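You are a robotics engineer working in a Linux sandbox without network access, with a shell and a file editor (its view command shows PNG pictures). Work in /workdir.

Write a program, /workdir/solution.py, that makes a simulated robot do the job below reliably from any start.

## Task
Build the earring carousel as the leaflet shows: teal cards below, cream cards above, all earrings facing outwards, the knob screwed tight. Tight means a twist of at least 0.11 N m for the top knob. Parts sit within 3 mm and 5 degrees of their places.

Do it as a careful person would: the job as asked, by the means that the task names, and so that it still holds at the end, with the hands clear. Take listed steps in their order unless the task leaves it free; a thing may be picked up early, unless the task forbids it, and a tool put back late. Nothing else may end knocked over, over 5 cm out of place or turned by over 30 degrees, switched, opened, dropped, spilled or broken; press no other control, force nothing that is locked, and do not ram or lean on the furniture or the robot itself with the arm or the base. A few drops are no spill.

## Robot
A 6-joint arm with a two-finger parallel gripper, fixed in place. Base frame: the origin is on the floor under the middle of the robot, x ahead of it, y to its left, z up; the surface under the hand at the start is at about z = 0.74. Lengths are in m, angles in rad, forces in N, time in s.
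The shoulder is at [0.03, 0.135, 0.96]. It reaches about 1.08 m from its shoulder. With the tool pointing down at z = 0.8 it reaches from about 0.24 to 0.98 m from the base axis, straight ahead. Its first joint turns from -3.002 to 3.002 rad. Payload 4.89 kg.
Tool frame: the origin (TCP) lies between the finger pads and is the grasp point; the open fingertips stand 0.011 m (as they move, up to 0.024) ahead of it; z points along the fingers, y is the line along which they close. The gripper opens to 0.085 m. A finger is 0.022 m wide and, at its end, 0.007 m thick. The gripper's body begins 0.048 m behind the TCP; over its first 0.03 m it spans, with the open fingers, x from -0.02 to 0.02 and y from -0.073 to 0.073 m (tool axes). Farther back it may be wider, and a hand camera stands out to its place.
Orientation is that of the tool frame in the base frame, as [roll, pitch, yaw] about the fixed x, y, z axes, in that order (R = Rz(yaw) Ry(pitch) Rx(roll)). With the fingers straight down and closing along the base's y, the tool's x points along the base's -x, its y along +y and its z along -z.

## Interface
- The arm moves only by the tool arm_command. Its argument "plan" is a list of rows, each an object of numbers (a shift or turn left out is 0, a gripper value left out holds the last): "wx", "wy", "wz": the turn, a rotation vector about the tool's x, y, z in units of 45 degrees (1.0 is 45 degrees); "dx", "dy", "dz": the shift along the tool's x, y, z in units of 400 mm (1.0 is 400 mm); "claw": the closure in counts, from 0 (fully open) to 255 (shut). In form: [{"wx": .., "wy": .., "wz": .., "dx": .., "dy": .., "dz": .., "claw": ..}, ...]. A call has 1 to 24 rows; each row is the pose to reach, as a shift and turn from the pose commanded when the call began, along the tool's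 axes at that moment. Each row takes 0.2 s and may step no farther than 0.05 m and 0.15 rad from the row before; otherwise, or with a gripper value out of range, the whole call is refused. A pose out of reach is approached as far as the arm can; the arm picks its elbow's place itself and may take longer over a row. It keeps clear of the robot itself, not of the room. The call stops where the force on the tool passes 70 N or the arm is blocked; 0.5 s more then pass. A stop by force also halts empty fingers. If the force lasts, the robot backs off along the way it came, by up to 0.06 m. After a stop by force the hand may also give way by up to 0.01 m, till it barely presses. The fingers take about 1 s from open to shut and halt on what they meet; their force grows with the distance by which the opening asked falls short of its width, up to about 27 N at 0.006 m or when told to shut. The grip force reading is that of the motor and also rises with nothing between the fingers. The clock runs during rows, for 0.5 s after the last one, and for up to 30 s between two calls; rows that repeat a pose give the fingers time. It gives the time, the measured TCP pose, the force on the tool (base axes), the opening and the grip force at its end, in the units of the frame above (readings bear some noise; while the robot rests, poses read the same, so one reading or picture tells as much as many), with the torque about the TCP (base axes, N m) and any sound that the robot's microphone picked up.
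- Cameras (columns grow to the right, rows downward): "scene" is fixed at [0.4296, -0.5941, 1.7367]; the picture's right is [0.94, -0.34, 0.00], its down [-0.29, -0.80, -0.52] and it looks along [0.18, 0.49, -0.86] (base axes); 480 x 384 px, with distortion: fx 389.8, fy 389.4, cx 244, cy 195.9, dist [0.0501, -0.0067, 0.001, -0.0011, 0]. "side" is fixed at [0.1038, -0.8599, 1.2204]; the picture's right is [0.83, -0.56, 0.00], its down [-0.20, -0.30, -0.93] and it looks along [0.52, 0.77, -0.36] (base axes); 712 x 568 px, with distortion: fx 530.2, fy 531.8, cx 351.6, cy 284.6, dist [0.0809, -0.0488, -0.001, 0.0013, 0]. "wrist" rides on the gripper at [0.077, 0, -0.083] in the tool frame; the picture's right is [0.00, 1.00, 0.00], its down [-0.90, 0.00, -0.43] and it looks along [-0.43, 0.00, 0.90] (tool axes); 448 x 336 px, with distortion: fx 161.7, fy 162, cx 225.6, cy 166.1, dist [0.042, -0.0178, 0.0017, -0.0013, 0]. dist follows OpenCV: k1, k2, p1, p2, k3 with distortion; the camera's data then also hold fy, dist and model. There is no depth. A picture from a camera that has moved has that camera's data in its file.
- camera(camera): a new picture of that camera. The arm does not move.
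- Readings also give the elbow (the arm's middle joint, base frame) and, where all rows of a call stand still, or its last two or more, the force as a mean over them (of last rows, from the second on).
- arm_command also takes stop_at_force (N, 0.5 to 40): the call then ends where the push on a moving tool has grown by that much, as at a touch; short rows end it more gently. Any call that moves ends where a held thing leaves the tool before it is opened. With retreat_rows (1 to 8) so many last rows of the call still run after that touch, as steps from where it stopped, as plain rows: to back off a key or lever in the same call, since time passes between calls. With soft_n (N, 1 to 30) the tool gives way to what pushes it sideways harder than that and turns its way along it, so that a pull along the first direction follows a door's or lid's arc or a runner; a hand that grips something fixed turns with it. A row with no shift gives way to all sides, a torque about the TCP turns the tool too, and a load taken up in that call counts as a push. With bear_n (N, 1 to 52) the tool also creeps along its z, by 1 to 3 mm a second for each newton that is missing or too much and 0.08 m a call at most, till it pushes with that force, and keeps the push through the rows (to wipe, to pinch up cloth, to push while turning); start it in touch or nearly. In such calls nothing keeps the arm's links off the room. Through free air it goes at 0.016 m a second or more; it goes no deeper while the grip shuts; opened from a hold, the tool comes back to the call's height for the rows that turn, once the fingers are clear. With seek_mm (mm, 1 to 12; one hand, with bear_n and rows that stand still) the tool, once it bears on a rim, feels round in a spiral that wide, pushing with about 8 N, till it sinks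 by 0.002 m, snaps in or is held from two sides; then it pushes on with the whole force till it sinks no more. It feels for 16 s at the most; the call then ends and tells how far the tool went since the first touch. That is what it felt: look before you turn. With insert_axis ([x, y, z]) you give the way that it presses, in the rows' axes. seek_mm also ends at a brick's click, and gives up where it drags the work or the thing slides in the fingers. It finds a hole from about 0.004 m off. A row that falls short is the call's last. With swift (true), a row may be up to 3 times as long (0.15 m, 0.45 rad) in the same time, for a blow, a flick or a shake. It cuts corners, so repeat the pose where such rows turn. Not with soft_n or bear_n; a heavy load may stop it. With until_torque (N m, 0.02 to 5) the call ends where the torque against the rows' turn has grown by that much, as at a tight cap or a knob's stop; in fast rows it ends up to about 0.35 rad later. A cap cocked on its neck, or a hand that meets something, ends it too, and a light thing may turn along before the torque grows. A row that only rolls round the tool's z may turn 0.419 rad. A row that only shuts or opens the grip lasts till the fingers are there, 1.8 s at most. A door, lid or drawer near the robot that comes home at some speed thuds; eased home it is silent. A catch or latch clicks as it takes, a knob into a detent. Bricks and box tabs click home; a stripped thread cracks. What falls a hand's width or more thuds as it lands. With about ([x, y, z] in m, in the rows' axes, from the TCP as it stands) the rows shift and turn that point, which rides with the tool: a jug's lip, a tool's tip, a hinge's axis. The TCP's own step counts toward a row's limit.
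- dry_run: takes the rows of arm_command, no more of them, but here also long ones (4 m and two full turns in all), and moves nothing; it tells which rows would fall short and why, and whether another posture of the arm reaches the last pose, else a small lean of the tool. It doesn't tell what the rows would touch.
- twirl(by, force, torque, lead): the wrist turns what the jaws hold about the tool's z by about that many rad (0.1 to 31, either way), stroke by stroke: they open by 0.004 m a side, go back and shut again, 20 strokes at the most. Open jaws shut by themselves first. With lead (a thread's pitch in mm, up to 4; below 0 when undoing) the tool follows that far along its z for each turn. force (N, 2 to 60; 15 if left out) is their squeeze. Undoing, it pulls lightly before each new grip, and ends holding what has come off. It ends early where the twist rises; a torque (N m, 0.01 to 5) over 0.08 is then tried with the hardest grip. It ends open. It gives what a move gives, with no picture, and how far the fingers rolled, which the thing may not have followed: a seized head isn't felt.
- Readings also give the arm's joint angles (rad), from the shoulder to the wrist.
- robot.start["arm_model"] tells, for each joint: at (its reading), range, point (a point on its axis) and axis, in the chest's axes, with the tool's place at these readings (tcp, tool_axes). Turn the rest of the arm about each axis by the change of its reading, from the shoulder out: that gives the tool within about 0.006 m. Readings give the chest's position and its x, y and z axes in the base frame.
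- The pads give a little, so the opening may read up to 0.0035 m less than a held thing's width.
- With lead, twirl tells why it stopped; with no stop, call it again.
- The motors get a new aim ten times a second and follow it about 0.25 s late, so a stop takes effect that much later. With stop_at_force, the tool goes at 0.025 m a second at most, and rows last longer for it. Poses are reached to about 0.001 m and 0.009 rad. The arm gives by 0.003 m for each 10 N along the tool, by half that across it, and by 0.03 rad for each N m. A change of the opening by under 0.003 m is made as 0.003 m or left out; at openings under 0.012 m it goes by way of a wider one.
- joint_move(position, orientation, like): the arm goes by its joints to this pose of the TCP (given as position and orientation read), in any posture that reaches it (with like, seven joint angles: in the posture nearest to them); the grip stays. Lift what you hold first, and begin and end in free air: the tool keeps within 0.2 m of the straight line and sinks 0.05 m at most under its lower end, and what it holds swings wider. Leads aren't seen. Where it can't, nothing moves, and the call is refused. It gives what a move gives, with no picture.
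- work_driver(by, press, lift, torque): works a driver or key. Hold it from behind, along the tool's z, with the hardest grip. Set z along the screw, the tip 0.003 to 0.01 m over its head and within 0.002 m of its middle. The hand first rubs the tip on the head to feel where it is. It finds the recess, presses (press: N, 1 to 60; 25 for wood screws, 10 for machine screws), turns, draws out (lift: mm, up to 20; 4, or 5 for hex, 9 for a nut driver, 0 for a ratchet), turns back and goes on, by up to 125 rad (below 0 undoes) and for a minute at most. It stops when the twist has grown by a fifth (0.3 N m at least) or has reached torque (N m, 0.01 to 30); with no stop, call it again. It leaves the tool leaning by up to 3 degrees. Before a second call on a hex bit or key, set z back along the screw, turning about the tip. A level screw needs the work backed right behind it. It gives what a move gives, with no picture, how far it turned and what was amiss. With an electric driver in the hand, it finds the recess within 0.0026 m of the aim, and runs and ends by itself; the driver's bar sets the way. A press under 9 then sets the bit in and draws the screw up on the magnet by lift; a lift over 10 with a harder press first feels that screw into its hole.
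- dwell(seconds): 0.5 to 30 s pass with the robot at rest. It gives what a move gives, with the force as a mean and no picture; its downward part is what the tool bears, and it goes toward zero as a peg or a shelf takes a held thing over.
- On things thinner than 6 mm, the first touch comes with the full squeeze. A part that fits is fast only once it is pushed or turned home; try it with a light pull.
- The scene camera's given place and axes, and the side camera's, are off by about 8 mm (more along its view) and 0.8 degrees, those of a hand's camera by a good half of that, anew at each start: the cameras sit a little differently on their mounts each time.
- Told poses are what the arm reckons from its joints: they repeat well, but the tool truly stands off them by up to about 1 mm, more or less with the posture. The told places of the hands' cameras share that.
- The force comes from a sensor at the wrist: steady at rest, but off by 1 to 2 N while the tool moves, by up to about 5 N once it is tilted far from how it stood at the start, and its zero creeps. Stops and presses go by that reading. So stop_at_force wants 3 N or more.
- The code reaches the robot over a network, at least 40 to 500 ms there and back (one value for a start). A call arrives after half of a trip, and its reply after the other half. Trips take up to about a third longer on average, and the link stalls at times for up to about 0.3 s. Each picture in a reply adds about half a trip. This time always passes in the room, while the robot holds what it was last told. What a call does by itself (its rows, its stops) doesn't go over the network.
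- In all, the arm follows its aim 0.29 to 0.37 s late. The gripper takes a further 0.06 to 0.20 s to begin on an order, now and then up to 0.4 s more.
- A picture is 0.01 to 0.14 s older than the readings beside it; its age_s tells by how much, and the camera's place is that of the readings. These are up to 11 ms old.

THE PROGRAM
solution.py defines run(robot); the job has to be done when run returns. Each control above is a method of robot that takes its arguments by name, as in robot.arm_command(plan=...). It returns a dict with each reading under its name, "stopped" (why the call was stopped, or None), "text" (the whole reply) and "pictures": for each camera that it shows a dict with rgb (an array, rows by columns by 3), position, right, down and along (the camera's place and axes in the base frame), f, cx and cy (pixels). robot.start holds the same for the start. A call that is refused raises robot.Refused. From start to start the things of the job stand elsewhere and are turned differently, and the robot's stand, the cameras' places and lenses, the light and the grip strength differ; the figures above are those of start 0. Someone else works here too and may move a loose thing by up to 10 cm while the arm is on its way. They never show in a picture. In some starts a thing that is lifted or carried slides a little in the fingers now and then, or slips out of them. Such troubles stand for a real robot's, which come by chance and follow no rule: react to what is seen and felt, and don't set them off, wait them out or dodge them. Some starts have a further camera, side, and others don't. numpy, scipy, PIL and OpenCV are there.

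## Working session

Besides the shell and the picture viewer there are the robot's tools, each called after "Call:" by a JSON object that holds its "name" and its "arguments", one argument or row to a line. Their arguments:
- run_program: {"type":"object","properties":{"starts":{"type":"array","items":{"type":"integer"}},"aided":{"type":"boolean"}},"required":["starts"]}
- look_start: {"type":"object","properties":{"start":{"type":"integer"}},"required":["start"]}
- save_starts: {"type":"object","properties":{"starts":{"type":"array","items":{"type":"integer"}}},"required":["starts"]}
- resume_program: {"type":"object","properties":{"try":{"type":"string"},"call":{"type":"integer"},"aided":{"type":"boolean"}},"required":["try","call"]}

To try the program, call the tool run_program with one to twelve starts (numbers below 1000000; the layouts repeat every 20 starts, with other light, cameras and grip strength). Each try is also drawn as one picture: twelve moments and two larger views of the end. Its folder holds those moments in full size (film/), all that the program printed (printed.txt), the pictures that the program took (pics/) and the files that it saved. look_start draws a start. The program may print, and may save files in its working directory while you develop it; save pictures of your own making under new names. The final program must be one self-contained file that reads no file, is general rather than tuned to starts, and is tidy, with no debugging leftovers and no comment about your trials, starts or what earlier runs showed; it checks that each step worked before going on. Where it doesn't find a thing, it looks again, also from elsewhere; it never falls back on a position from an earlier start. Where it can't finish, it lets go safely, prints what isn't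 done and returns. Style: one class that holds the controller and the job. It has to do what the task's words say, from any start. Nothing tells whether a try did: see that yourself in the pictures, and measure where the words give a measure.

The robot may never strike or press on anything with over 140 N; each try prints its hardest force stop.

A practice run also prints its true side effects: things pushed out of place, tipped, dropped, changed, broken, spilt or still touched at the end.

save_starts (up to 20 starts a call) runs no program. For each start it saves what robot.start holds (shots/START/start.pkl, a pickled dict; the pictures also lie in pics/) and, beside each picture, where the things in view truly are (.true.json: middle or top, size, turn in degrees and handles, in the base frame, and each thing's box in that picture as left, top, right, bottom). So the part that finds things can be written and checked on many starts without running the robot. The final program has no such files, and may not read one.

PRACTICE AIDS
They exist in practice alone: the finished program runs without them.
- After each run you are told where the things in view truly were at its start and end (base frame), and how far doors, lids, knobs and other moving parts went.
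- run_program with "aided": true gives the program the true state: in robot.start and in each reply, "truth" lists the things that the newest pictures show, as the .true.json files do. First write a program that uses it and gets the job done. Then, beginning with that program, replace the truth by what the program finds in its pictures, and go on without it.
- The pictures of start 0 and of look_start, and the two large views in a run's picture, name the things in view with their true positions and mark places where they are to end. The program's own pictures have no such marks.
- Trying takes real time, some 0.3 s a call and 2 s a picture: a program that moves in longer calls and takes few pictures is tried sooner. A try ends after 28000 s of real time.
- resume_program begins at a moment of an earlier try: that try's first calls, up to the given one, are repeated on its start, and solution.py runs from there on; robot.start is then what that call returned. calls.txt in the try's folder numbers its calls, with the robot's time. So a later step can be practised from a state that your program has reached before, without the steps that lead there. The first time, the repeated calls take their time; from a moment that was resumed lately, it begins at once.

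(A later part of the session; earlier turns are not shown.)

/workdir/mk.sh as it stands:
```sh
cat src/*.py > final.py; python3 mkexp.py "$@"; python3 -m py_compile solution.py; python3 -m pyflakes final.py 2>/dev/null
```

Call:
{"name": "run_program", "arguments": {
  "starts": [151,154,156,162,163,164,165,166,167,168,169,170],
  "aided": true
}}

```text
start 151: the program ran to its end; ended at 960 s after 388 calls; force stops 0; side effects: none; picture: runs/065_start151/film.png
truly, at the start (base frame, m): carousel foot middle [0.532, -0.056, 0.842], turned 172.0 degrees; bearing ring middle [0.886, 0.09, 0.745], turned 169.0 degrees; spacer tube middle [0.885, 0.333, 0.767], turned 95.0 degrees; large tier middle [0.509, 0.149, 0.76], turned 127.0 degrees; earring card middle [0.717, 0.298, 0.782], turned -93.0 degrees; earring card middle [0.708, 0.094, 0.782], turned -93.0 degrees; earring card middle [0.692, -0.143, 0.782], turned -81.0 degrees; earring card middle [0.703, -0.211, 0.782], turned -81.0 degrees; small tier middle [0.493, -0.291, 0.775], turned 84.0 degrees; earring card middle [0.714, 0.23, 0.782], turned -93.0 degrees; earring card middle [0.705, 0.026, 0.782], turned -93.0 degrees; earring card middle [0.681, -0.076, 0.782], turned -81.0 degrees; earring card middle [0.725, -0.345, 0.782], turned -81.0 degrees; top knob middle [0.58, -0.431, 0.749], turned -57.0 degrees; earring card middle [0.714, -0.278, 0.782], turned -81.0 degrees; card rack middle [0.705, -0.21, 0.751], turned -81.0 degrees
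truly, at the end (base frame, m): carousel foot middle [0.532, -0.056, 0.842], turned 172.0 degrees; bearing ring middle [0.532, -0.057, 0.761], turned 113.0 degrees; spacer tube middle [0.532, -0.056, 0.834], turned 92.0 degrees; large tier middle [0.532, -0.056, 0.786], turned 115.0 degrees; earring card middle [0.587, -0.03, 0.806], turned 115.0 degrees; earring card middle [0.506, -0.001, 0.806], turned -155.0 degrees; earring card middle [0.557, -0.111, 0.806], turned 25.0 degrees; earring card middle [0.477, -0.081, 0.806], turned -65.0 degrees; small tier middle [0.531, -0.056, 0.896], turned 116.0 degrees; earring card middle [0.493, -0.075, 0.901], turned -64.0 degrees; earring card middle [0.57, -0.038, 0.901], turned 116.0 degrees; earring card middle [0.514, -0.018, 0.901], turned -154.0 degrees; earring card middle [0.55, -0.094, 0.901], turned 26.0 degrees; top knob middle [0.532, -0.056, 0.941], turned -45.0 degrees; earring card middle [0.712, 0.162, 0.782], turned -92.0 degrees; card rack middle [0.705, -0.21, 0.751], turned -81.0 degrees
The carousel is built.

start 154: the program ran to its end; ended at 964 s after 463 calls; force stops 0; side effects: none; picture: runs/065_start154/film.png
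truly, at the start (base frame, m): carousel foot middle [0.649, -0.251, 0.842], turned 170.0 degrees; bearing ring middle [0.57, 0.277, 0.745], turned 94.0 degrees; spacer tube middle [0.759, 0.253, 0.767], turned 179.0 degrees; large tier middle [0.556, -0.02, 0.76], turned 169.0 degrees; earring card middle [0.856, 0.143, 0.782], turned -99.0 degrees; earring card middle [0.826, -0.059, 0.782], turned -99.0 degrees; earring card middle [0.802, -0.364, 0.782], turned -90.0 degrees; earring card middle [0.801, -0.432, 0.782], turned -90.0 degrees; small tier middle [0.577, -0.514, 0.775], turned 179.0 degrees; earring card middle [0.846, 0.075, 0.782], turned -99.0 degrees; earring card middle [0.816, -0.126, 0.782], turned -99.0 degrees; earring card middle [0.802, -0.296, 0.782], turned -90.0 degrees; earring card middle [0.801, -0.568, 0.782], turned -90.0 degrees; top knob middle [0.79, -0.643, 0.749], turned -22.0 degrees; earring card middle [0.836, 0.008, 0.782], turned -99.0 degrees; card rack middle [0.838, 0.008, 0.751], turned -99.0 degrees
truly, at the end (base frame, m): carousel foot middle [0.649, -0.252, 0.842], turned 170.0 degrees; bearing ring middle [0.65, -0.251, 0.761], turned 91.0 degrees; spacer tube middle [0.65, -0.252, 0.834], turned 178.0 degrees; large tier middle [0.65, -0.252, 0.786], turned 159.0 degrees; earring card middle [0.673, -0.195, 0.806], turned 159.0 degrees; earring card middle [0.705, -0.274, 0.806], turned 69.0 degrees; earring card middle [0.627, -0.308, 0.806], turned -21.0 degrees; earring card middle [0.593, -0.229, 0.806], turned -111.0 degrees; small tier middle [0.649, -0.251, 0.896], turned 158.0 degrees; earring card middle [0.634, -0.291, 0.901], turned -22.0 degrees; earring card middle [0.689, -0.267, 0.901],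 turned 68.0 degrees; earring card middle [0.664, -0.212, 0.901], turned 158.0 degrees; earring card middle [0.61, -0.235, 0.901], turned -112.0 degrees; top knob middle [0.649, -0.252, 0.941], turned -18.0 degrees; earring card middle [0.836, 0.008, 0.782], turned -98.0 degrees; card rack middle [0.803, -0.432, 0.751], turned -90.0 degrees
Setback at cream card 1: the arm stopped in row 6: the held thing left the tool; the commanded pose is now the measured one.
Setback at cream card 2: the arm stopped in row 4: the held thing left the tool; the commanded pose is now the measured one.
The carousel is built.

start 156: the program ran to its end; ended at 805 s after 361 calls; force stops 0; side effects: none; picture: runs/065_start156/film.png
truly, at the start (base frame, m): carousel foot middle [0.697, -0.054, 0.842], turned 61.0 degrees; bearing ring middle [0.724, 0.434, 0.745], turned 31.0 degrees; spacer tube middle [0.808, 0.45, 0.767], turned 115.0 degrees; large tier middle [0.637, 0.192, 0.76], turned -122.0 degrees; earring card middle [0.874, 0.348, 0.782], turned -81.0 degrees; earring card middle [0.906, 0.147, 0.782], turned -81.0 degrees; earring card middle [0.847, -0.217, 0.782], turned -87.0 degrees; earring card middle [0.851, -0.285, 0.782], turned -87.0 degrees; small tier middle [0.726, -0.252, 0.775], turned 166.0 degrees; earring card middle [0.885, 0.281, 0.782], turned -81.0 degrees; earring card middle [0.917, 0.079, 0.782], turned -81.0 degrees; earring card middle [0.844, -0.149, 0.782], turned -87.0 degrees; earring card middle [0.858, -0.421, 0.782], turned -87.0 degrees; top knob middle [0.66, -0.383, 0.749], turned -50.0 degrees
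truly, at the end (base frame, m): carousel foot middle [0.697, -0.054, 0.842], turned 61.0 degrees; bearing ring middle [0.697, -0.054, 0.761], turned 19.0 degrees; spacer tube middle [0.697, -0.054, 0.834], turned 108.0 degrees; large tier middle [0.697, -0.053, 0.786], turned -112.0 degrees; earring card middle [0.641, -0.03, 0.806], turned -112.0 degrees; earring card middle [0.675, -0.11, 0.806], turned -22.0 degrees; earring card middle [0.721, 0.002, 0.806], turned 158.0 degrees; earring card middle [0.753, -0.077, 0.806], turned 68.0 degrees; small tier middle [0.697, -0.054, 0.896], turned 157.0 degrees; earring card middle [0.714, -0.015, 0.901], turned 157.0 degrees; earring card middle [0.68, -0.093, 0.901], turned -23.0 degrees; earring card middle [0.736, -0.069, 0.901], turned 67.0 degrees; earring card middle [0.658, -0.037, 0.901], turned -113.0 degrees; top knob middle [0.697, -0.054, 0.941], turned -46.0 degrees; card rack middle [0.853, -0.285, 0.751], turned -87.0 degrees; earring card middle [0.855, -0.353, 0.782], turned -87.0 degrees
The carousel is built.

start 162: the program ran to its end; ended at 871 s after 358 calls; force stops 0; side effects: none; picture: runs/065_start162/film.png
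truly, at the start (base frame, m): carousel foot middle [0.647, -0.149, 0.842], turned 2.0 degrees; bearing ring middle [0.723, 0.202, 0.745], turned 168.0 degrees; spacer tube middle [0.861, 0.309, 0.767], turned -126.0 degrees; large tier middle [0.653, 0.041, 0.76], turned -77.0 degrees; earring card middle [0.846, 0.191, 0.782], turned -90.0 degrees; earring card middle [0.847, -0.013, 0.782], turned -90.0 degrees; earring card middle [0.863, -0.262, 0.782], turned -89.0 degrees; earring card middle [0.864, -0.33, 0.782], turned -89.0 degrees; small tier middle [0.7, -0.381, 0.775], turned -73.0 degrees; earring card middle [0.846, 0.123, 0.782], turned -90.0 degrees; earring card middle [0.848, -0.081, 0.782], turned -90.0 degrees; earring card middle [0.861, -0.194, 0.782], turned -89.0 degrees; earring card middle [0.867, -0.466, 0.782], turned -89.0 degrees; top knob middle [0.682, -0.49, 0.749], turned 146.0 degrees
truly, at the end (base frame, m): carousel foot middle [0.648, -0.149, 0.842], turned 2.0 degrees; bearing ring middle [0.648, -0.148, 0.761], turned 178.0 degrees; spacer tube middle [0.648, -0.149, 0.834], turned -132.0 degrees; large tier middle [0.648, -0.149, 0.786], turned -70.0 degrees; earring card middle [0.627, -0.093, 0.806], turned -160.0 degrees; earring card middle [0.705, -0.128, 0.806], turned 110.0 degrees; earring card middle [0.669, -0.205, 0.806], turned 20.0 degrees; earring card middle [0.591, -0.17, 0.806], turned -70.0 degrees; small tier middle [0.648, -0.149, 0.896], turned -70.0 degrees; earring card middle [0.634, -0.109, 0.901], turned -160.0 degrees; earring card middle [0.687, -0.134, 0.901], turned 110.0 degrees; earring card middle [0.663, -0.189, 0.901], turned 20.0 degrees; earring card middle [0.608, -0.164, 0.901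], turned -70.0 degrees; top knob middle [0.648, -0.149, 0.941], turned 146.0 degrees
The carousel is built.

start 163: the program ran to its end; ended at 860 s after 409 calls; force stops 0; side effects: none; picture: runs/065_start163/film.png
truly, at the start (base frame, m): carousel foot middle [0.628, -0.001, 0.842], turned -95.0 degrees; bearing ring middle [0.637, 0.35, 0.745], turned 12.0 degrees; spacer tube middle [0.492, 0.218, 0.767], turned 173.0 degrees; large tier middle [0.62, 0.18, 0.76], turned -84.0 degrees; earring card middle [0.758, 0.251, 0.782], turned -85.0 degrees; earring card middle [0.777, 0.048, 0.782], turned -85.0 degrees; earring card middle [0.693, -0.202, 0.782], turned -80.0 degrees; earring card middle [0.704, -0.269, 0.782], turned -80.0 degrees; small tier middle [0.485, -0.2, 0.775], turned 87.0 degrees; earring card middle [0.765, 0.184, 0.782], turned -85.0 degrees; earring card middle [0.783, -0.019, 0.782], turned -85.0 degrees; earring card middle [0.681, -0.135, 0.782], turned -80.0 degrees; earring card middle [0.727, -0.403, 0.782], turned -80.0 degrees; top knob middle [0.539, -0.379, 0.749], turned -95.0 degrees; card rack middle [0.706, -0.269, 0.751], turned -80.0 degrees; earring card middle [0.771, 0.116, 0.782], turned -85.0 degrees
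truly, at the end (base frame, m): carousel foot middle [0.628, -0.001, 0.842], turned -95.0 degrees; bearing ring middle [0.628, 0.0, 0.761], turned 35.0 degrees; spacer tube middle [0.628, -0.001, 0.834], turned 165.0 degrees; large tier middle [0.628, -0.001, 0.786], turned -92.0 degrees; earring card middle [0.567, -0.001, 0.806], turned -92.0 degrees; earring card middle [0.688, -0.003, 0.806], turned 88.0 degrees; earring card middle [0.629, 0.059, 0.806], turned 178.0 degrees; earring card middle [0.627, -0.062, 0.806], turned -2.0 degrees; small tier middle [0.628, -0.001, 0.896], turned 89.0 degrees; earring card middle [0.627, -0.044, 0.901], turned -1.0 degrees; earring card middle [0.628, 0.041, 0.901], turned 179.0 degrees; earring card middle [0.67, -0.001, 0.901], turned 89.0 degrees; earring card middle [0.585, -0.001, 0.901], turned -91.0 degrees; top knob middle [0.628, -0.001, 0.941], turned -115.0 degrees; earring card middle [0.772, 0.116, 0.782], turned -85.0 degrees; card rack middle [0.773, 0.116, 0.751], turned -85.0 degrees
The carousel is built.

start 164: the program ran to its end; ended at 886 s after 383 calls; force stops 0; side effects: none; picture: runs/065_start164/film.png
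truly, at the start (base frame, m): carousel foot middle [0.591, -0.166, 0.842], turned -94.0 degrees; bearing ring middle [0.609, 0.195, 0.745], turned 50.0 degrees; spacer tube middle [0.55, 0.229, 0.767], turned -92.0 degrees; large tier middle [0.591, 0.057, 0.76], turned 89.0 degrees; earring card middle [0.754, 0.245, 0.782], turned -78.0 degrees; earring card middle [0.797, 0.046, 0.782], turned -78.0 degrees; earring card middle [0.752, -0.28, 0.782], turned -86.0 degrees; earring card middle [0.756, -0.348, 0.782], turned -86.0 degrees; small tier middle [0.54, -0.413, 0.775], turned 1.0 degrees; earring card middle [0.768, 0.179, 0.782], turned -78.0 degrees; earring card middle [0.811, -0.021, 0.782], turned -78.0 degrees; earring card middle [0.747, -0.213, 0.782], turned -86.0 degrees; earring card middle [0.766, -0.484, 0.782], turned -86.0 degrees; top knob middle [0.743, -0.62, 0.749], turned 9.0 degrees
truly, at the end (base frame, m): carousel foot middle [0.591, -0.166, 0.842], turned -94.0 degrees; bearing ring middle [0.591, -0.166, 0.761], turned -35.0 degrees; spacer tube middle [0.591, -0.166, 0.834], turned -86.0 degrees; large tier middle [0.591, -0.166, 0.786], turned 69.0 degrees; earring card middle [0.613, -0.109, 0.806], turned 159.0 degrees; earring card middle [0.569, -0.222, 0.806], turned -21.0 degrees; earring card middle [0.648, -0.187, 0.806], turned 69.0 degrees; earring card middle [0.534, -0.144, 0.806], turned -111.0 degrees; small tier middle [0.591, -0.166, 0.896], turned -22.0 degrees; earring card middle [0.607, -0.127, 0.901], turned 158.0 degrees; earring card middle [0.576, -0.206, 0.901], turned -22.0 degrees; earring card middle [0.63, -0.181, 0.901], turned 68.0 degrees; earring card middle [0.551, -0.15, 0.901], turned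 -112.0 degrees; top knob middle [0.591, -0.166, 0.941], turned 9.0 degrees
The carousel is built.

start 165: the program ran to its end; ended at 854 s after 361 calls; force stops 0; side effects: none; picture: runs/065_start165/film.png
truly, at the start (base frame, m): carousel foot middle [0.632, -0.101, 0.842], turned 21.0 degrees; bearing ring middle [1.007, 0.184, 0.745], turned -172.0 degrees; spacer tube middle [0.677, 0.358, 0.767], turned -74.0 degrees; large tier middle [0.575, 0.157, 0.76], turned -152.0 degrees; earring card middle [0.819, 0.391, 0.782], turned -79.0 degrees; earring card middle [0.857, 0.191, 0.782], turned -79.0 degrees; earring card middle [0.847, -0.141, 0.782], turned -95.0 degrees; earring card middle [0.841, -0.209, 0.782], turned -95.0 degrees; small tier middle [0.635, -0.289, 0.775], turned -122.0 degrees; earring card middle [0.831, 0.325, 0.782], turned -79.0 degrees; earring card middle [0.87, 0.124, 0.782], turned -79.0 degrees; earring card middle [0.853, -0.074, 0.782], turned -95.0 degrees; earring card middle [0.83, -0.345, 0.782], turned -95.0 degrees; top knob middle [0.751, -0.44, 0.749], turned 165.0 degrees
truly, at the end (base frame, m): carousel foot middle [0.567, -0.056, 0.842], turned 21.0 degrees; bearing ring middle [0.567, -0.056, 0.761], turned -152.0 degrees; spacer tube middle [0.567, -0.055, 0.834], turned -74.0 degrees; large tier middle [0.567, -0.056, 0.786], turned -179.0 degrees; earring card middle [0.506, -0.056, 0.806], turned -89.0 degrees; earring card middle [0.626, -0.054, 0.806], turned 91.0 degrees; earring card middle [0.566, 0.004, 0.806], turned -179.0 degrees; earring card middle [0.568, -0.115, 0.806], turned 1.0 degrees; small tier middle [0.567, -0.056, 0.896], turned -88.0 degrees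; earring card middle [0.569, -0.098, 0.901], turned 2.0 degrees; earring card middle [0.61, -0.054, 0.901], turned 92.0 degrees; earring card middle [0.566, -0.014, 0.901], turned -179.0 degrees; earring card middle [0.525, -0.058, 0.901], turned -88.0 degrees; top knob middle [0.567, -0.056, 0.941], turned 174.0 degrees
The carousel is built.

start 166: the program ran to its end; ended at 1264 s after 598 calls; force stops 0; side effects: none; picture: runs/065_start166/film.png
truly, at the start (base frame, m): carousel foot middle [0.585, -0.198, 0.842], turned -90.0 degrees; bearing ring middle [0.86, -0.101, 0.745], turned -102.0 degrees; spacer tube middle [0.666, -0.052, 0.767], turned -161.0 degrees; large tier middle [0.518, -0.015, 0.76], turned -93.0 degrees; earring card middle [0.724, 0.147, 0.782], turned -84.0 degrees; earring card middle [0.747, -0.056, 0.782], turned -84.0 degrees; earring card middle [0.727, -0.364, 0.782], turned -90.0 degrees; earring card middle [0.727, -0.432, 0.782], turned -90.0 degrees; small tier middle [0.619, -0.365, 0.775], turned -176.0 degrees; earring card middle [0.731, 0.079, 0.782], turned -84.0 degrees; earring card middle [0.754, -0.123, 0.782], turned -84.0 degrees; earring card middle [0.728, -0.296, 0.782], turned -90.0 degrees; earring card middle [0.727, -0.568, 0.782], turned -90.0 degrees; top knob middle [0.433, -0.296, 0.749], turned 113.0 degrees; earring card middle [0.739, 0.012, 0.782], turned -84.0 degrees; card rack middle [0.741, 0.012, 0.751], turned -84.0 degrees
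truly, at the end (base frame, m): carousel foot middle [0.585, -0.198, 0.842], turned -90.0 degrees; bearing ring middle [0.585, -0.198, 0.761], turned -158.0 degrees; spacer tube middle [0.585, -0.198, 0.834], turned -162.0 degrees; large tier middle [0.585, -0.198, 0.786], turned -93.0 degrees; earring card middle [0.589, -0.137, 0.806], turned 177.0 degrees; earring card middle [0.583, -0.258, 0.806], turned -3.0 degrees; earring card middle [0.646, -0.2, 0.806], turned 87.0 degrees; earring card middle [0.525, -0.194, 0.806], turned -93.0 degrees; small tier middle [0.585, -0.198, 0.896], turned 179.0 degrees; earring card middle [0.626, -0.199, 0.901], turned 89.0 degrees; earring card middle [0.584, -0.241, 0.901], turned -1.0 degrees; earring card middle [0.586, -0.156, 0.901], turned 179.0 degrees; earring card middle [0.542, -0.198, 0.901], turned -91.0 degrees; top knob middle [0.585, -0.198, 0.941], turned 115.0 degrees; earring card middle [0.74, 0.012, 0.782], turned -83.0 degrees
Setback at the ring: the fingers did not close on the ring.
Setback at the ring: the arm stopped in row 5: the held thing left the tool; the commanded pose is now the measured one.
Setback at the large tier: the arm stopped in row 6: the held thing left the tool; the commanded pose is now the measured one.
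Setback at teal card 4: the arm stopped in row 4: the held thing left the tool; the commanded pose is now the measured one.
Setback at teal card 4: the arm stopped in row 18: the held thing left the tool; the commanded pose is now the measured one.
The carousel is built.

start 167: the program ran to its end; ended at 919 s after 398 calls; force stops 0; side effects: none; picture: runs/065_start167/film.png
truly, at the start (base frame, m): carousel foot middle [0.448, -0.451, 0.842], turned -22.0 degrees; bearing ring middle [0.634, -0.566, 0.745], turned -15.0 degrees; spacer tube middle [0.526, -0.125, 0.767], turned 50.0 degrees; large tier middle [0.599, -0.327, 0.76], turned 135.0 degrees; earring card middle [0.909, -0.282, 0.782], turned -137.0 degrees; earring card middle [0.759, -0.42, 0.782], turned -137.0 degrees; earring card middle [0.375, -0.733, 0.782], turned -136.0 degrees; earring card middle [0.326, -0.78, 0.782], turned -136.0 degrees; small tier middle [0.242, -0.567, 0.775], turned -41.0 degrees; earring card middle [0.859, -0.328, 0.782], turned -137.0 degrees; earring card middle [0.709, -0.466, 0.782], turned -137.0 degrees; earring card middle [0.424, -0.685, 0.782], turned -136.0 degrees; earring card middle [0.229, -0.875, 0.782], turned -136.0 degrees; top knob middle [0.234, -0.961, 0.749], turned -102.0 degrees
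truly, at the end (base frame, m): carousel foot middle [0.448, -0.451, 0.842], turned -22.0 degrees; bearing ring middle [0.448, -0.451, 0.761], turned -43.0 degrees; spacer tube middle [0.448, -0.451, 0.834], turned 46.0 degrees; large tier middle [0.448, -0.451, 0.786], turned 137.0 degrees; earring card middle [0.491, -0.407, 0.806], turned 137.0 degrees; earring card middle [0.404, -0.41, 0.806], turned -133.0 degrees; earring card middle [0.492, -0.492, 0.806], turned 46.0 degrees; earring card middle [0.407, -0.495, 0.806], turned -43.0 degrees; small tier middle [0.448, -0.451, 0.896], turned -43.0 degrees; earring card middle [0.417, -0.422, 0.901], turned -133.0 degrees; earring card middle [0.477, -0.42, 0.901], turned 137.0 degrees; earring card middle [0.478, -0.48, 0.901], turned 47.0 degrees; earring card middle [0.419, -0.483, 0.901], turned -43.0 degrees; top knob middle [0.448, -0.451, 0.941], turned -135.0 degrees; earring card middle [0.809, -0.374, 0.782], turned -137.0 degrees
The carousel is built.

start 168: the program ran to its end; ended at 829 s after 369 calls; force stops 0; side effects: none; picture: runs/065_start168/film.png
truly, at the start (base frame, m): carousel foot middle [0.64, -0.178, 0.842], turned 119.0 degrees; bearing ring middle [0.758, 0.367, 0.745], turned 171.0 degrees; spacer tube middle [0.776, 0.04, 0.767], turned -51.0 degrees; large tier middle [0.646, 0.202, 0.76], turned 46.0 degrees; earring card middle [0.891, 0.217, 0.782], turned -97.0 degrees; earring card middle [0.864, 0.015, 0.782], turned -97.0 degrees; earring card middle [0.873, -0.331, 0.782], turned -104.0 degrees; earring card middle [0.857, -0.397, 0.782], turned -104.0 degrees; small tier middle [0.686, -0.381, 0.775], turned 51.0 degrees; earring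 card middle [0.882, 0.15, 0.782], turned -97.0 degrees; earring card middle [0.856, -0.053, 0.782], turned -97.0 degrees; earring card middle [0.889, -0.265, 0.782], turned -104.0 degrees; earring card middle [0.824, -0.529, 0.782], turned -104.0 degrees; top knob middle [0.793, -0.146, 0.749], turned -80.0 degrees; earring card middle [0.873, 0.082, 0.782], turned -97.0 degrees; card rack middle [0.859, -0.397, 0.751], turned -104.0 degrees
truly, at the end (base frame, m): carousel foot middle [0.64, -0.178, 0.842], turned 119.0 degrees; bearing ring middle [0.639, -0.178, 0.761], turned 175.0 degrees; spacer tube middle [0.639, -0.178, 0.834], turned -50.0 degrees; large tier middle [0.639, -0.178, 0.786], turned 47.0 degrees; earring card middle [0.68, -0.135, 0.806], turned 137.0 degrees; earring card middle [0.684, -0.219, 0.806], turned 47.0 degrees; earring card middle [0.599, -0.223, 0.806], turned -43.0 degrees; earring card middle [0.595, -0.137, 0.806], turned -133.0 degrees; small tier middle [0.64, -0.179, 0.896], turned 46.0 degrees; earring card middle [0.611, -0.21, 0.901], turned -44.0 degrees; earring card middle [0.671, -0.208, 0.901], turned 46.0 degrees; earring card middle [0.67, -0.148, 0.901], turned 136.0 degrees; earring card middle [0.609, -0.149, 0.901], turned -134.0 degrees; top knob middle [0.64, -0.178, 0.941], turned -75.0 degrees; earring card middle [0.875, 0.082, 0.782], turned -97.0 degrees
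The carousel is built.

start 169: the program ran to its end; ended at 971 s after 407 calls; force stops 0; side effects: none; picture: runs/065_start169/film.png
truly, at the start (base frame, m): carousel foot middle [0.607, -0.035, 0.842], turned -56.0 degrees; bearing ring middle [0.887, 0.292, 0.745], turned -19.0 degrees; spacer tube middle [0.562, 0.434, 0.767], turned -1.0 degrees; large tier middle [0.646, 0.164, 0.76], turned -97.0 degrees; earring card middle [0.893, 0.216, 0.782], turned -86.0 degrees; earring card middle [0.908, 0.013, 0.782], turned -86.0 degrees; earring card middle [0.766, -0.274, 0.782], turned -93.0 degrees; earring card middle [0.762, -0.342, 0.782], turned -93.0 degrees; small tier middle [0.613, -0.237, 0.775], turned -68.0 degrees; earring card middle [0.898, 0.149, 0.782], turned -86.0 degrees; earring card middle [0.913, -0.055, 0.782], turned -86.0 degrees; earring card middle [0.769, -0.206, 0.782], turned -93.0 degrees; earring card middle [0.756, -0.478, 0.782], turned -93.0 degrees; top knob middle [0.86, -0.406, 0.749], turned 13.0 degrees; earring card middle [0.759, -0.41, 0.782], turned -93.0 degrees; card rack middle [0.764, -0.342, 0.751], turned -93.0 degrees
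truly, at the end (base frame, m): carousel foot middle [0.607, -0.035, 0.842], turned -56.0 degrees; bearing ring middle [0.607, -0.035, 0.761], turned -22.0 degrees; spacer tube middle [0.607, -0.035, 0.834], turned -3.0 degrees; large tier middle [0.607, -0.036, 0.786], turned -115.0 degrees; earring card middle [0.552, -0.01, 0.806], turned -115.0 degrees; earring card middle [0.661, -0.062, 0.806], turned 65.0 degrees; earring card middle [0.581, -0.091, 0.806], turned -25.0 degrees; earring card middle [0.633, 0.019, 0.806], turned 155.0 degrees; small tier middle [0.606, -0.035, 0.896], turned -116.0 degrees; earring card middle [0.587, -0.073, 0.901], turned -26.0 degrees; earring card middle [0.568, -0.017, 0.901], turned -116.0 degrees; earring card middle [0.625, 0.003, 0.901], turned 154.0 degrees; earring card middle [0.645, -0.054, 0.901], turned 64.0 degrees; top knob middle [0.607, -0.035, 0.941], turned 15.0 degrees
Setback at cream card 3: the arm stopped in row 4: the held thing left the tool; the commanded pose is now the measured one.
The carousel is built.

start 170: the program ran to its end; ended at 933 s after 403 calls; force stops 0; side effects: none; picture: runs/065_start170/film.png
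truly, at the start (base frame, m): carousel foot middle [0.607, 0.173, 0.842], turned -102.0 degrees; bearing ring middle [0.756, 0.241, 0.745], turned 83.0 degrees; spacer tube middle [0.913, 0.558, 0.767], turned -125.0 degrees; large tier middle [0.487, 0.422, 0.76], turned -96.0 degrees; earring card middle [0.735, 0.631, 0.782], turned -90.0 degrees; earring card middle [0.736, 0.427, 0.782], turned -90.0 degrees; earring card middle [0.773, 0.077, 0.782], turned -84.0 degrees; earring card middle [0.78, 0.009, 0.782], turned -84.0 degrees; small tier middle [0.641, -0.018, 0.775], turned -117.0 degrees; earring card middle [0.736, 0.563, 0.782], turned -90.0 degrees; earring card middle [0.736, 0.359, 0.782], turned -90.0 degrees; earring card middle [0.766, 0.144, 0.782], turned -84.0 degrees; earring card middle [0.793, -0.126, 0.782], turned -84.0 degrees; top knob middle [0.52, -0.115, 0.749], turned -161.0 degrees
truly, at the end (base frame, m): carousel foot middle [0.607, 0.173, 0.842], turned -102.0 degrees; bearing ring middle [0.606, 0.172, 0.761], turned 131.0 degrees; spacer tube middle [0.607, 0.173, 0.834], turned -109.0 degrees; large tier middle [0.607, 0.173, 0.786], turned -114.0 degrees; earring card middle [0.631, 0.227, 0.806], turned 156.0 degrees; earring card middle [0.552, 0.198, 0.806], turned -114.0 degrees; earring card middle [0.582, 0.117, 0.806], turned -24.0 degrees; earring card middle [0.662, 0.149, 0.806], turned 66.0 degrees; small tier middle [0.607, 0.173, 0.896], turned -113.0 degrees; earring card middle [0.568, 0.19, 0.901], turned -113.0 degrees; earring card middle [0.59, 0.133, 0.901], turned -23.0 degrees; earring card middle [0.624, 0.211, 0.901], turned 157.0 degrees; earring card middle [0.646, 0.156, 0.901], turned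 67.0 degrees; top knob middle [0.607, 0.173, 0.941], turned -161.0 degrees; earring card middle [0.786, -0.059, 0.782], turned -84.0 degrees; card rack middle [0.782, 0.009, 0.751], turned -84.0 degrees
Setback at the small tier: the small tier is not where it was.
The carousel is built.
```

```bash
cd /workdir; python3 chk.py 065 | cut -c1-200; ls runs/065_start166; grep -n "STEP 1 " -A 22 runs/065_start166/log.txt | cut -c1-200; python3 t46.py 065 | head -4
```

```text
065_start151 [388 960s] PRINT The carousel is built. setbacks 0 drops 0 cards 9 bad [([0.513, -0.018, 0.93], 1, 0)] MOVED 2 BUG 0
065_start154 [463 964s] PRINT The carousel is built. setbacks 2 drops 2 cards 9 bad [([0.687, -0.265, 0.93], 3, 0)] MOVED 1 BUG 0
065_start156 [361 804s] PRINT The carousel is built. setbacks 0 drops 0 cards 9 bad [([0.735, -0.072, 0.93], -2, 0)] MOVED 1 BUG 0
065_start162 [358 871s] PRINT The carousel is built. setbacks 0 drops 0 cards 9 bad [([0.686, -0.133, 0.927], 3, 1)] MOVED 0 BUG 0
065_start163 [409 860s] PRINT The carousel is built. setbacks 0 drops 0 cards 9 bad [([0.669, -0.001, 0.93], 1, 0)] MOVED 0 BUG 0
065_start164 [383 886s] PRINT The carousel is built. setbacks 0 drops 0 cards 9 bad [([0.629, -0.18, 0.93], 2, 0)] MOVED 4 BUG 0
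065_start165 [361 854s] PRINT The carousel is built. setbacks 0 drops 0 cards 9 bad [([0.566, -0.014, 0.93], -1, 0)] MOVED 0 BUG 0
065_start166 [598 1264s] PRINT The carousel is built. setbacks 5 drops 4 cards 9 bad [([0.626, -0.194, 0.93], 7, 0)] MOVED 1 BUG 0
065_start167 [398 919s] PRINT The carousel is built. setbacks 0 drops 0 cards 9 bad [([0.478, -0.479, 0.928], 0, 1)] MOVED 2 BUG 0
065_start168 [369 829s] PRINT The carousel is built. setbacks 0 drops 0 cards 9 bad [([0.669, -0.208, 0.929], -2, 0)] MOVED 0 BUG 0
065_start169 [407 971s] PRINT The carousel is built. setbacks 1 drops 1 cards 9 bad [([0.628, 0.0, 0.927], -4, 1)] MOVED 1 BUG 0
065_start170 [403 933s] PRINT The carousel is built. setbacks 1 drops 0 cards 9 bad [([0.623, 0.211, 0.93], 0, 0)] MOVED 0 BUG 0
calls.txt
film
film.png
log.pkl
log.txt
pic0.pkl
pic1.pkl
pics
printed.txt
solution.py
31:[39 103s] STEP 1 the ring
32-[39 103s] PICK ring tilt 40 gyaw -90.0 roll 1.5 span 0.69 gaps [20. 20. 20. 20. 20. 10. 20.]
33-[42 109s]   measure ring v [13] True 79/80 move [ 0.5 -0.2  0.   0.   0.   1.9] err [ 0.3  0.9 -0.7] yaw 0.0 tilt 0
34-[45 111s]   measure ring v [13, 14] True 148/161 move [0.3 0.5 0.  0.  0.  0.5] err [ 0.6  1.5 -0.7] yaw 0.0 tilt 0
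35-[50 121s] PRINT Setback at the ring: the fingers did not close on the ring.
36-[55 126s]   LOST ['ring'] v 15
37-[55 126s]   search ring [15] 0.88 at [ 950.1 -111.     4.2] lean 0 x_up 0.00 top 0 base None err [-0.9  2.  -1.5] yaw 0.0 tilt 0 cpu 1.0
38-[59 136s]   search ring [15, 16] 0.86 at [ 950.4 -112.7    4.2] lean 0 x_up 0.00 top 0 base None err [-0.6  0.3 -1.5] yaw 0.0 tilt 0 cpu 1.6
39-[59 136s]   LOCATED ring at [ 950.4 -112.7    4.2] lean 0 x_up 0.00 top 0 base None err [-0.6  0.3 -1.5] yaw 0.0 tilt 0
40-[59 136s] PICK ring tilt 40 gyaw 22.5 roll 1.0 span 0.73 gaps [20.  20.  20.  20.  20.   9.2 20. ]
41-[63 146s]   measure ring v [17] True 81/81 move [-0.5  0.5  0.   0.   0.   0.6] err [-0.1  0.8 -1.5] yaw 0.0 tilt 0
42-[66 149s]   measure ring v [17, 18] True 157/161 move [-0.   0.   0.   0.   0.   0.7] err [-0.   0.8 -1.5] yaw 0.0 tilt 0
43-[71 156s]   hold CHANGED 21 ring v 19 15/42 move [-0.   0.2 -0.4  0.  -0.   0.3] err [ 0.2 -0.4 -0.9] yaw 0.0 tilt 2
44-[71 156s]   picked w 0.0313 err [ 0.2 -0.4 -0.9] yaw 0.0 tilt 2
45-[71 156s]   ENTER roll 0.7 gaps [20.  10.4 13.8 20.  20.  20.  20. ] held err [ 0.2 -0.4 -0.9] yaw 0.0 tilt 2
46-[72 156s]    STOP [] row 5: the held thing left the tool; the  [0.8554, -0.1202, 0.8541] [0.0, 1.1, -0.4] 0.0 
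47-[73 156s]    MOVED bearing ring [0.912, -0.108, 0.745] -103.0 0 -> [0.929, -0.124, 0.745] -134.0 0 tool [0.8554, -0.1202, 0.8541]
48-[73 156s]    SLIDE ring world [ 70.8   3.7 -88.7] tilt 0.0 -> 0.0 at [0.929, -0.124, 0.745] after 4.7 w 0.0
49-[73 159s] PRINT Setback at the ring: the arm stopped in row 5: the held thing left the tool; the commanded pose is now the measured one.
50-[78 165s]   LOST ['ring'] v 20
51-[78 165s]   search ring [20] 0.88 at [ 928.1 -122.2    4.2] lean 0 x_up 0.00 top 0 base None err [-0.9  1.8 -1.5] yaw 0.0 tilt 0 cpu 1.0
52-[81 169s]   search ring [20, 21] 0.95 at [ 928.9 -122.8    4.2] lean 0 x_up 0.00 top 0 base None err [-0.1  1.2 -1.5] yaw 0.0 tilt 0 cpu 1.6
53-[81 169s]   LOCATED ring at [ 928.9 -122.8    4.2] lean 0 x_up 0.00 top 0 base None err [-0.1  1.2 -1.5] yaw 0.0 tilt 0
teal  -1 0 landed 0 mean nan sd nan
teal  1 3 landed 3 mean [ 0.53 -0.21  0.    0.13 -0.37] sd [0.43 1.66 0.   0.48 1.28]
cream -1 21 landed 3 mean [ 0.08  0.34  0.05 -0.17 -0.16] sd [0.42 0.94 0.21 0.47 0.89]
cream 1 19 landed 7 mean [0.52 0.56 0.   0.38 0.77] sd [0.41 1.64 0.   0.6  1.57]/workdir/t46.py:30: RuntimeWarning: Mean of empty slice.
  D=np.array([[*r['d'],r['dyaw'],*r['b']] for r in A]); print(n,s,len(A),'landed',sum(r['landed'] for r in A),'mean',D.mean(0),'sd',D.std(0))
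numpy/_core/_methods.py:144: RuntimeWarning: invalid value encountered in scalar divide
  ret = ret.dtype.type(ret / rcount)
numpy/_core/_methods.py:222: RuntimeWarning: Degrees of freedom <= 0 for slice
  ret = _var(a, axis=axis, dtype=dtype, out=out, ddof=ddof,
numpy/_core/_methods.py:180: RuntimeWarning: invalid value encountered in divide
  arrmean = um.true_divide(arrmean, div, out=arrmean,
numpy/_core/_methods.py:214: RuntimeWarning: invalid value encountered in scalar divide
  ret = ret.dtype.type(ret / rcount)
```

```bash
cd /workdir; cp -r src src_065; sh mk.sh "{'limit':2500,'drops':{'card':0.45,'ring':0.4,'large tier':0.4,'spacer':0.4,'small tier':0.5,'knob':0.4},'seed':7}"
```

```text
(no output)
```

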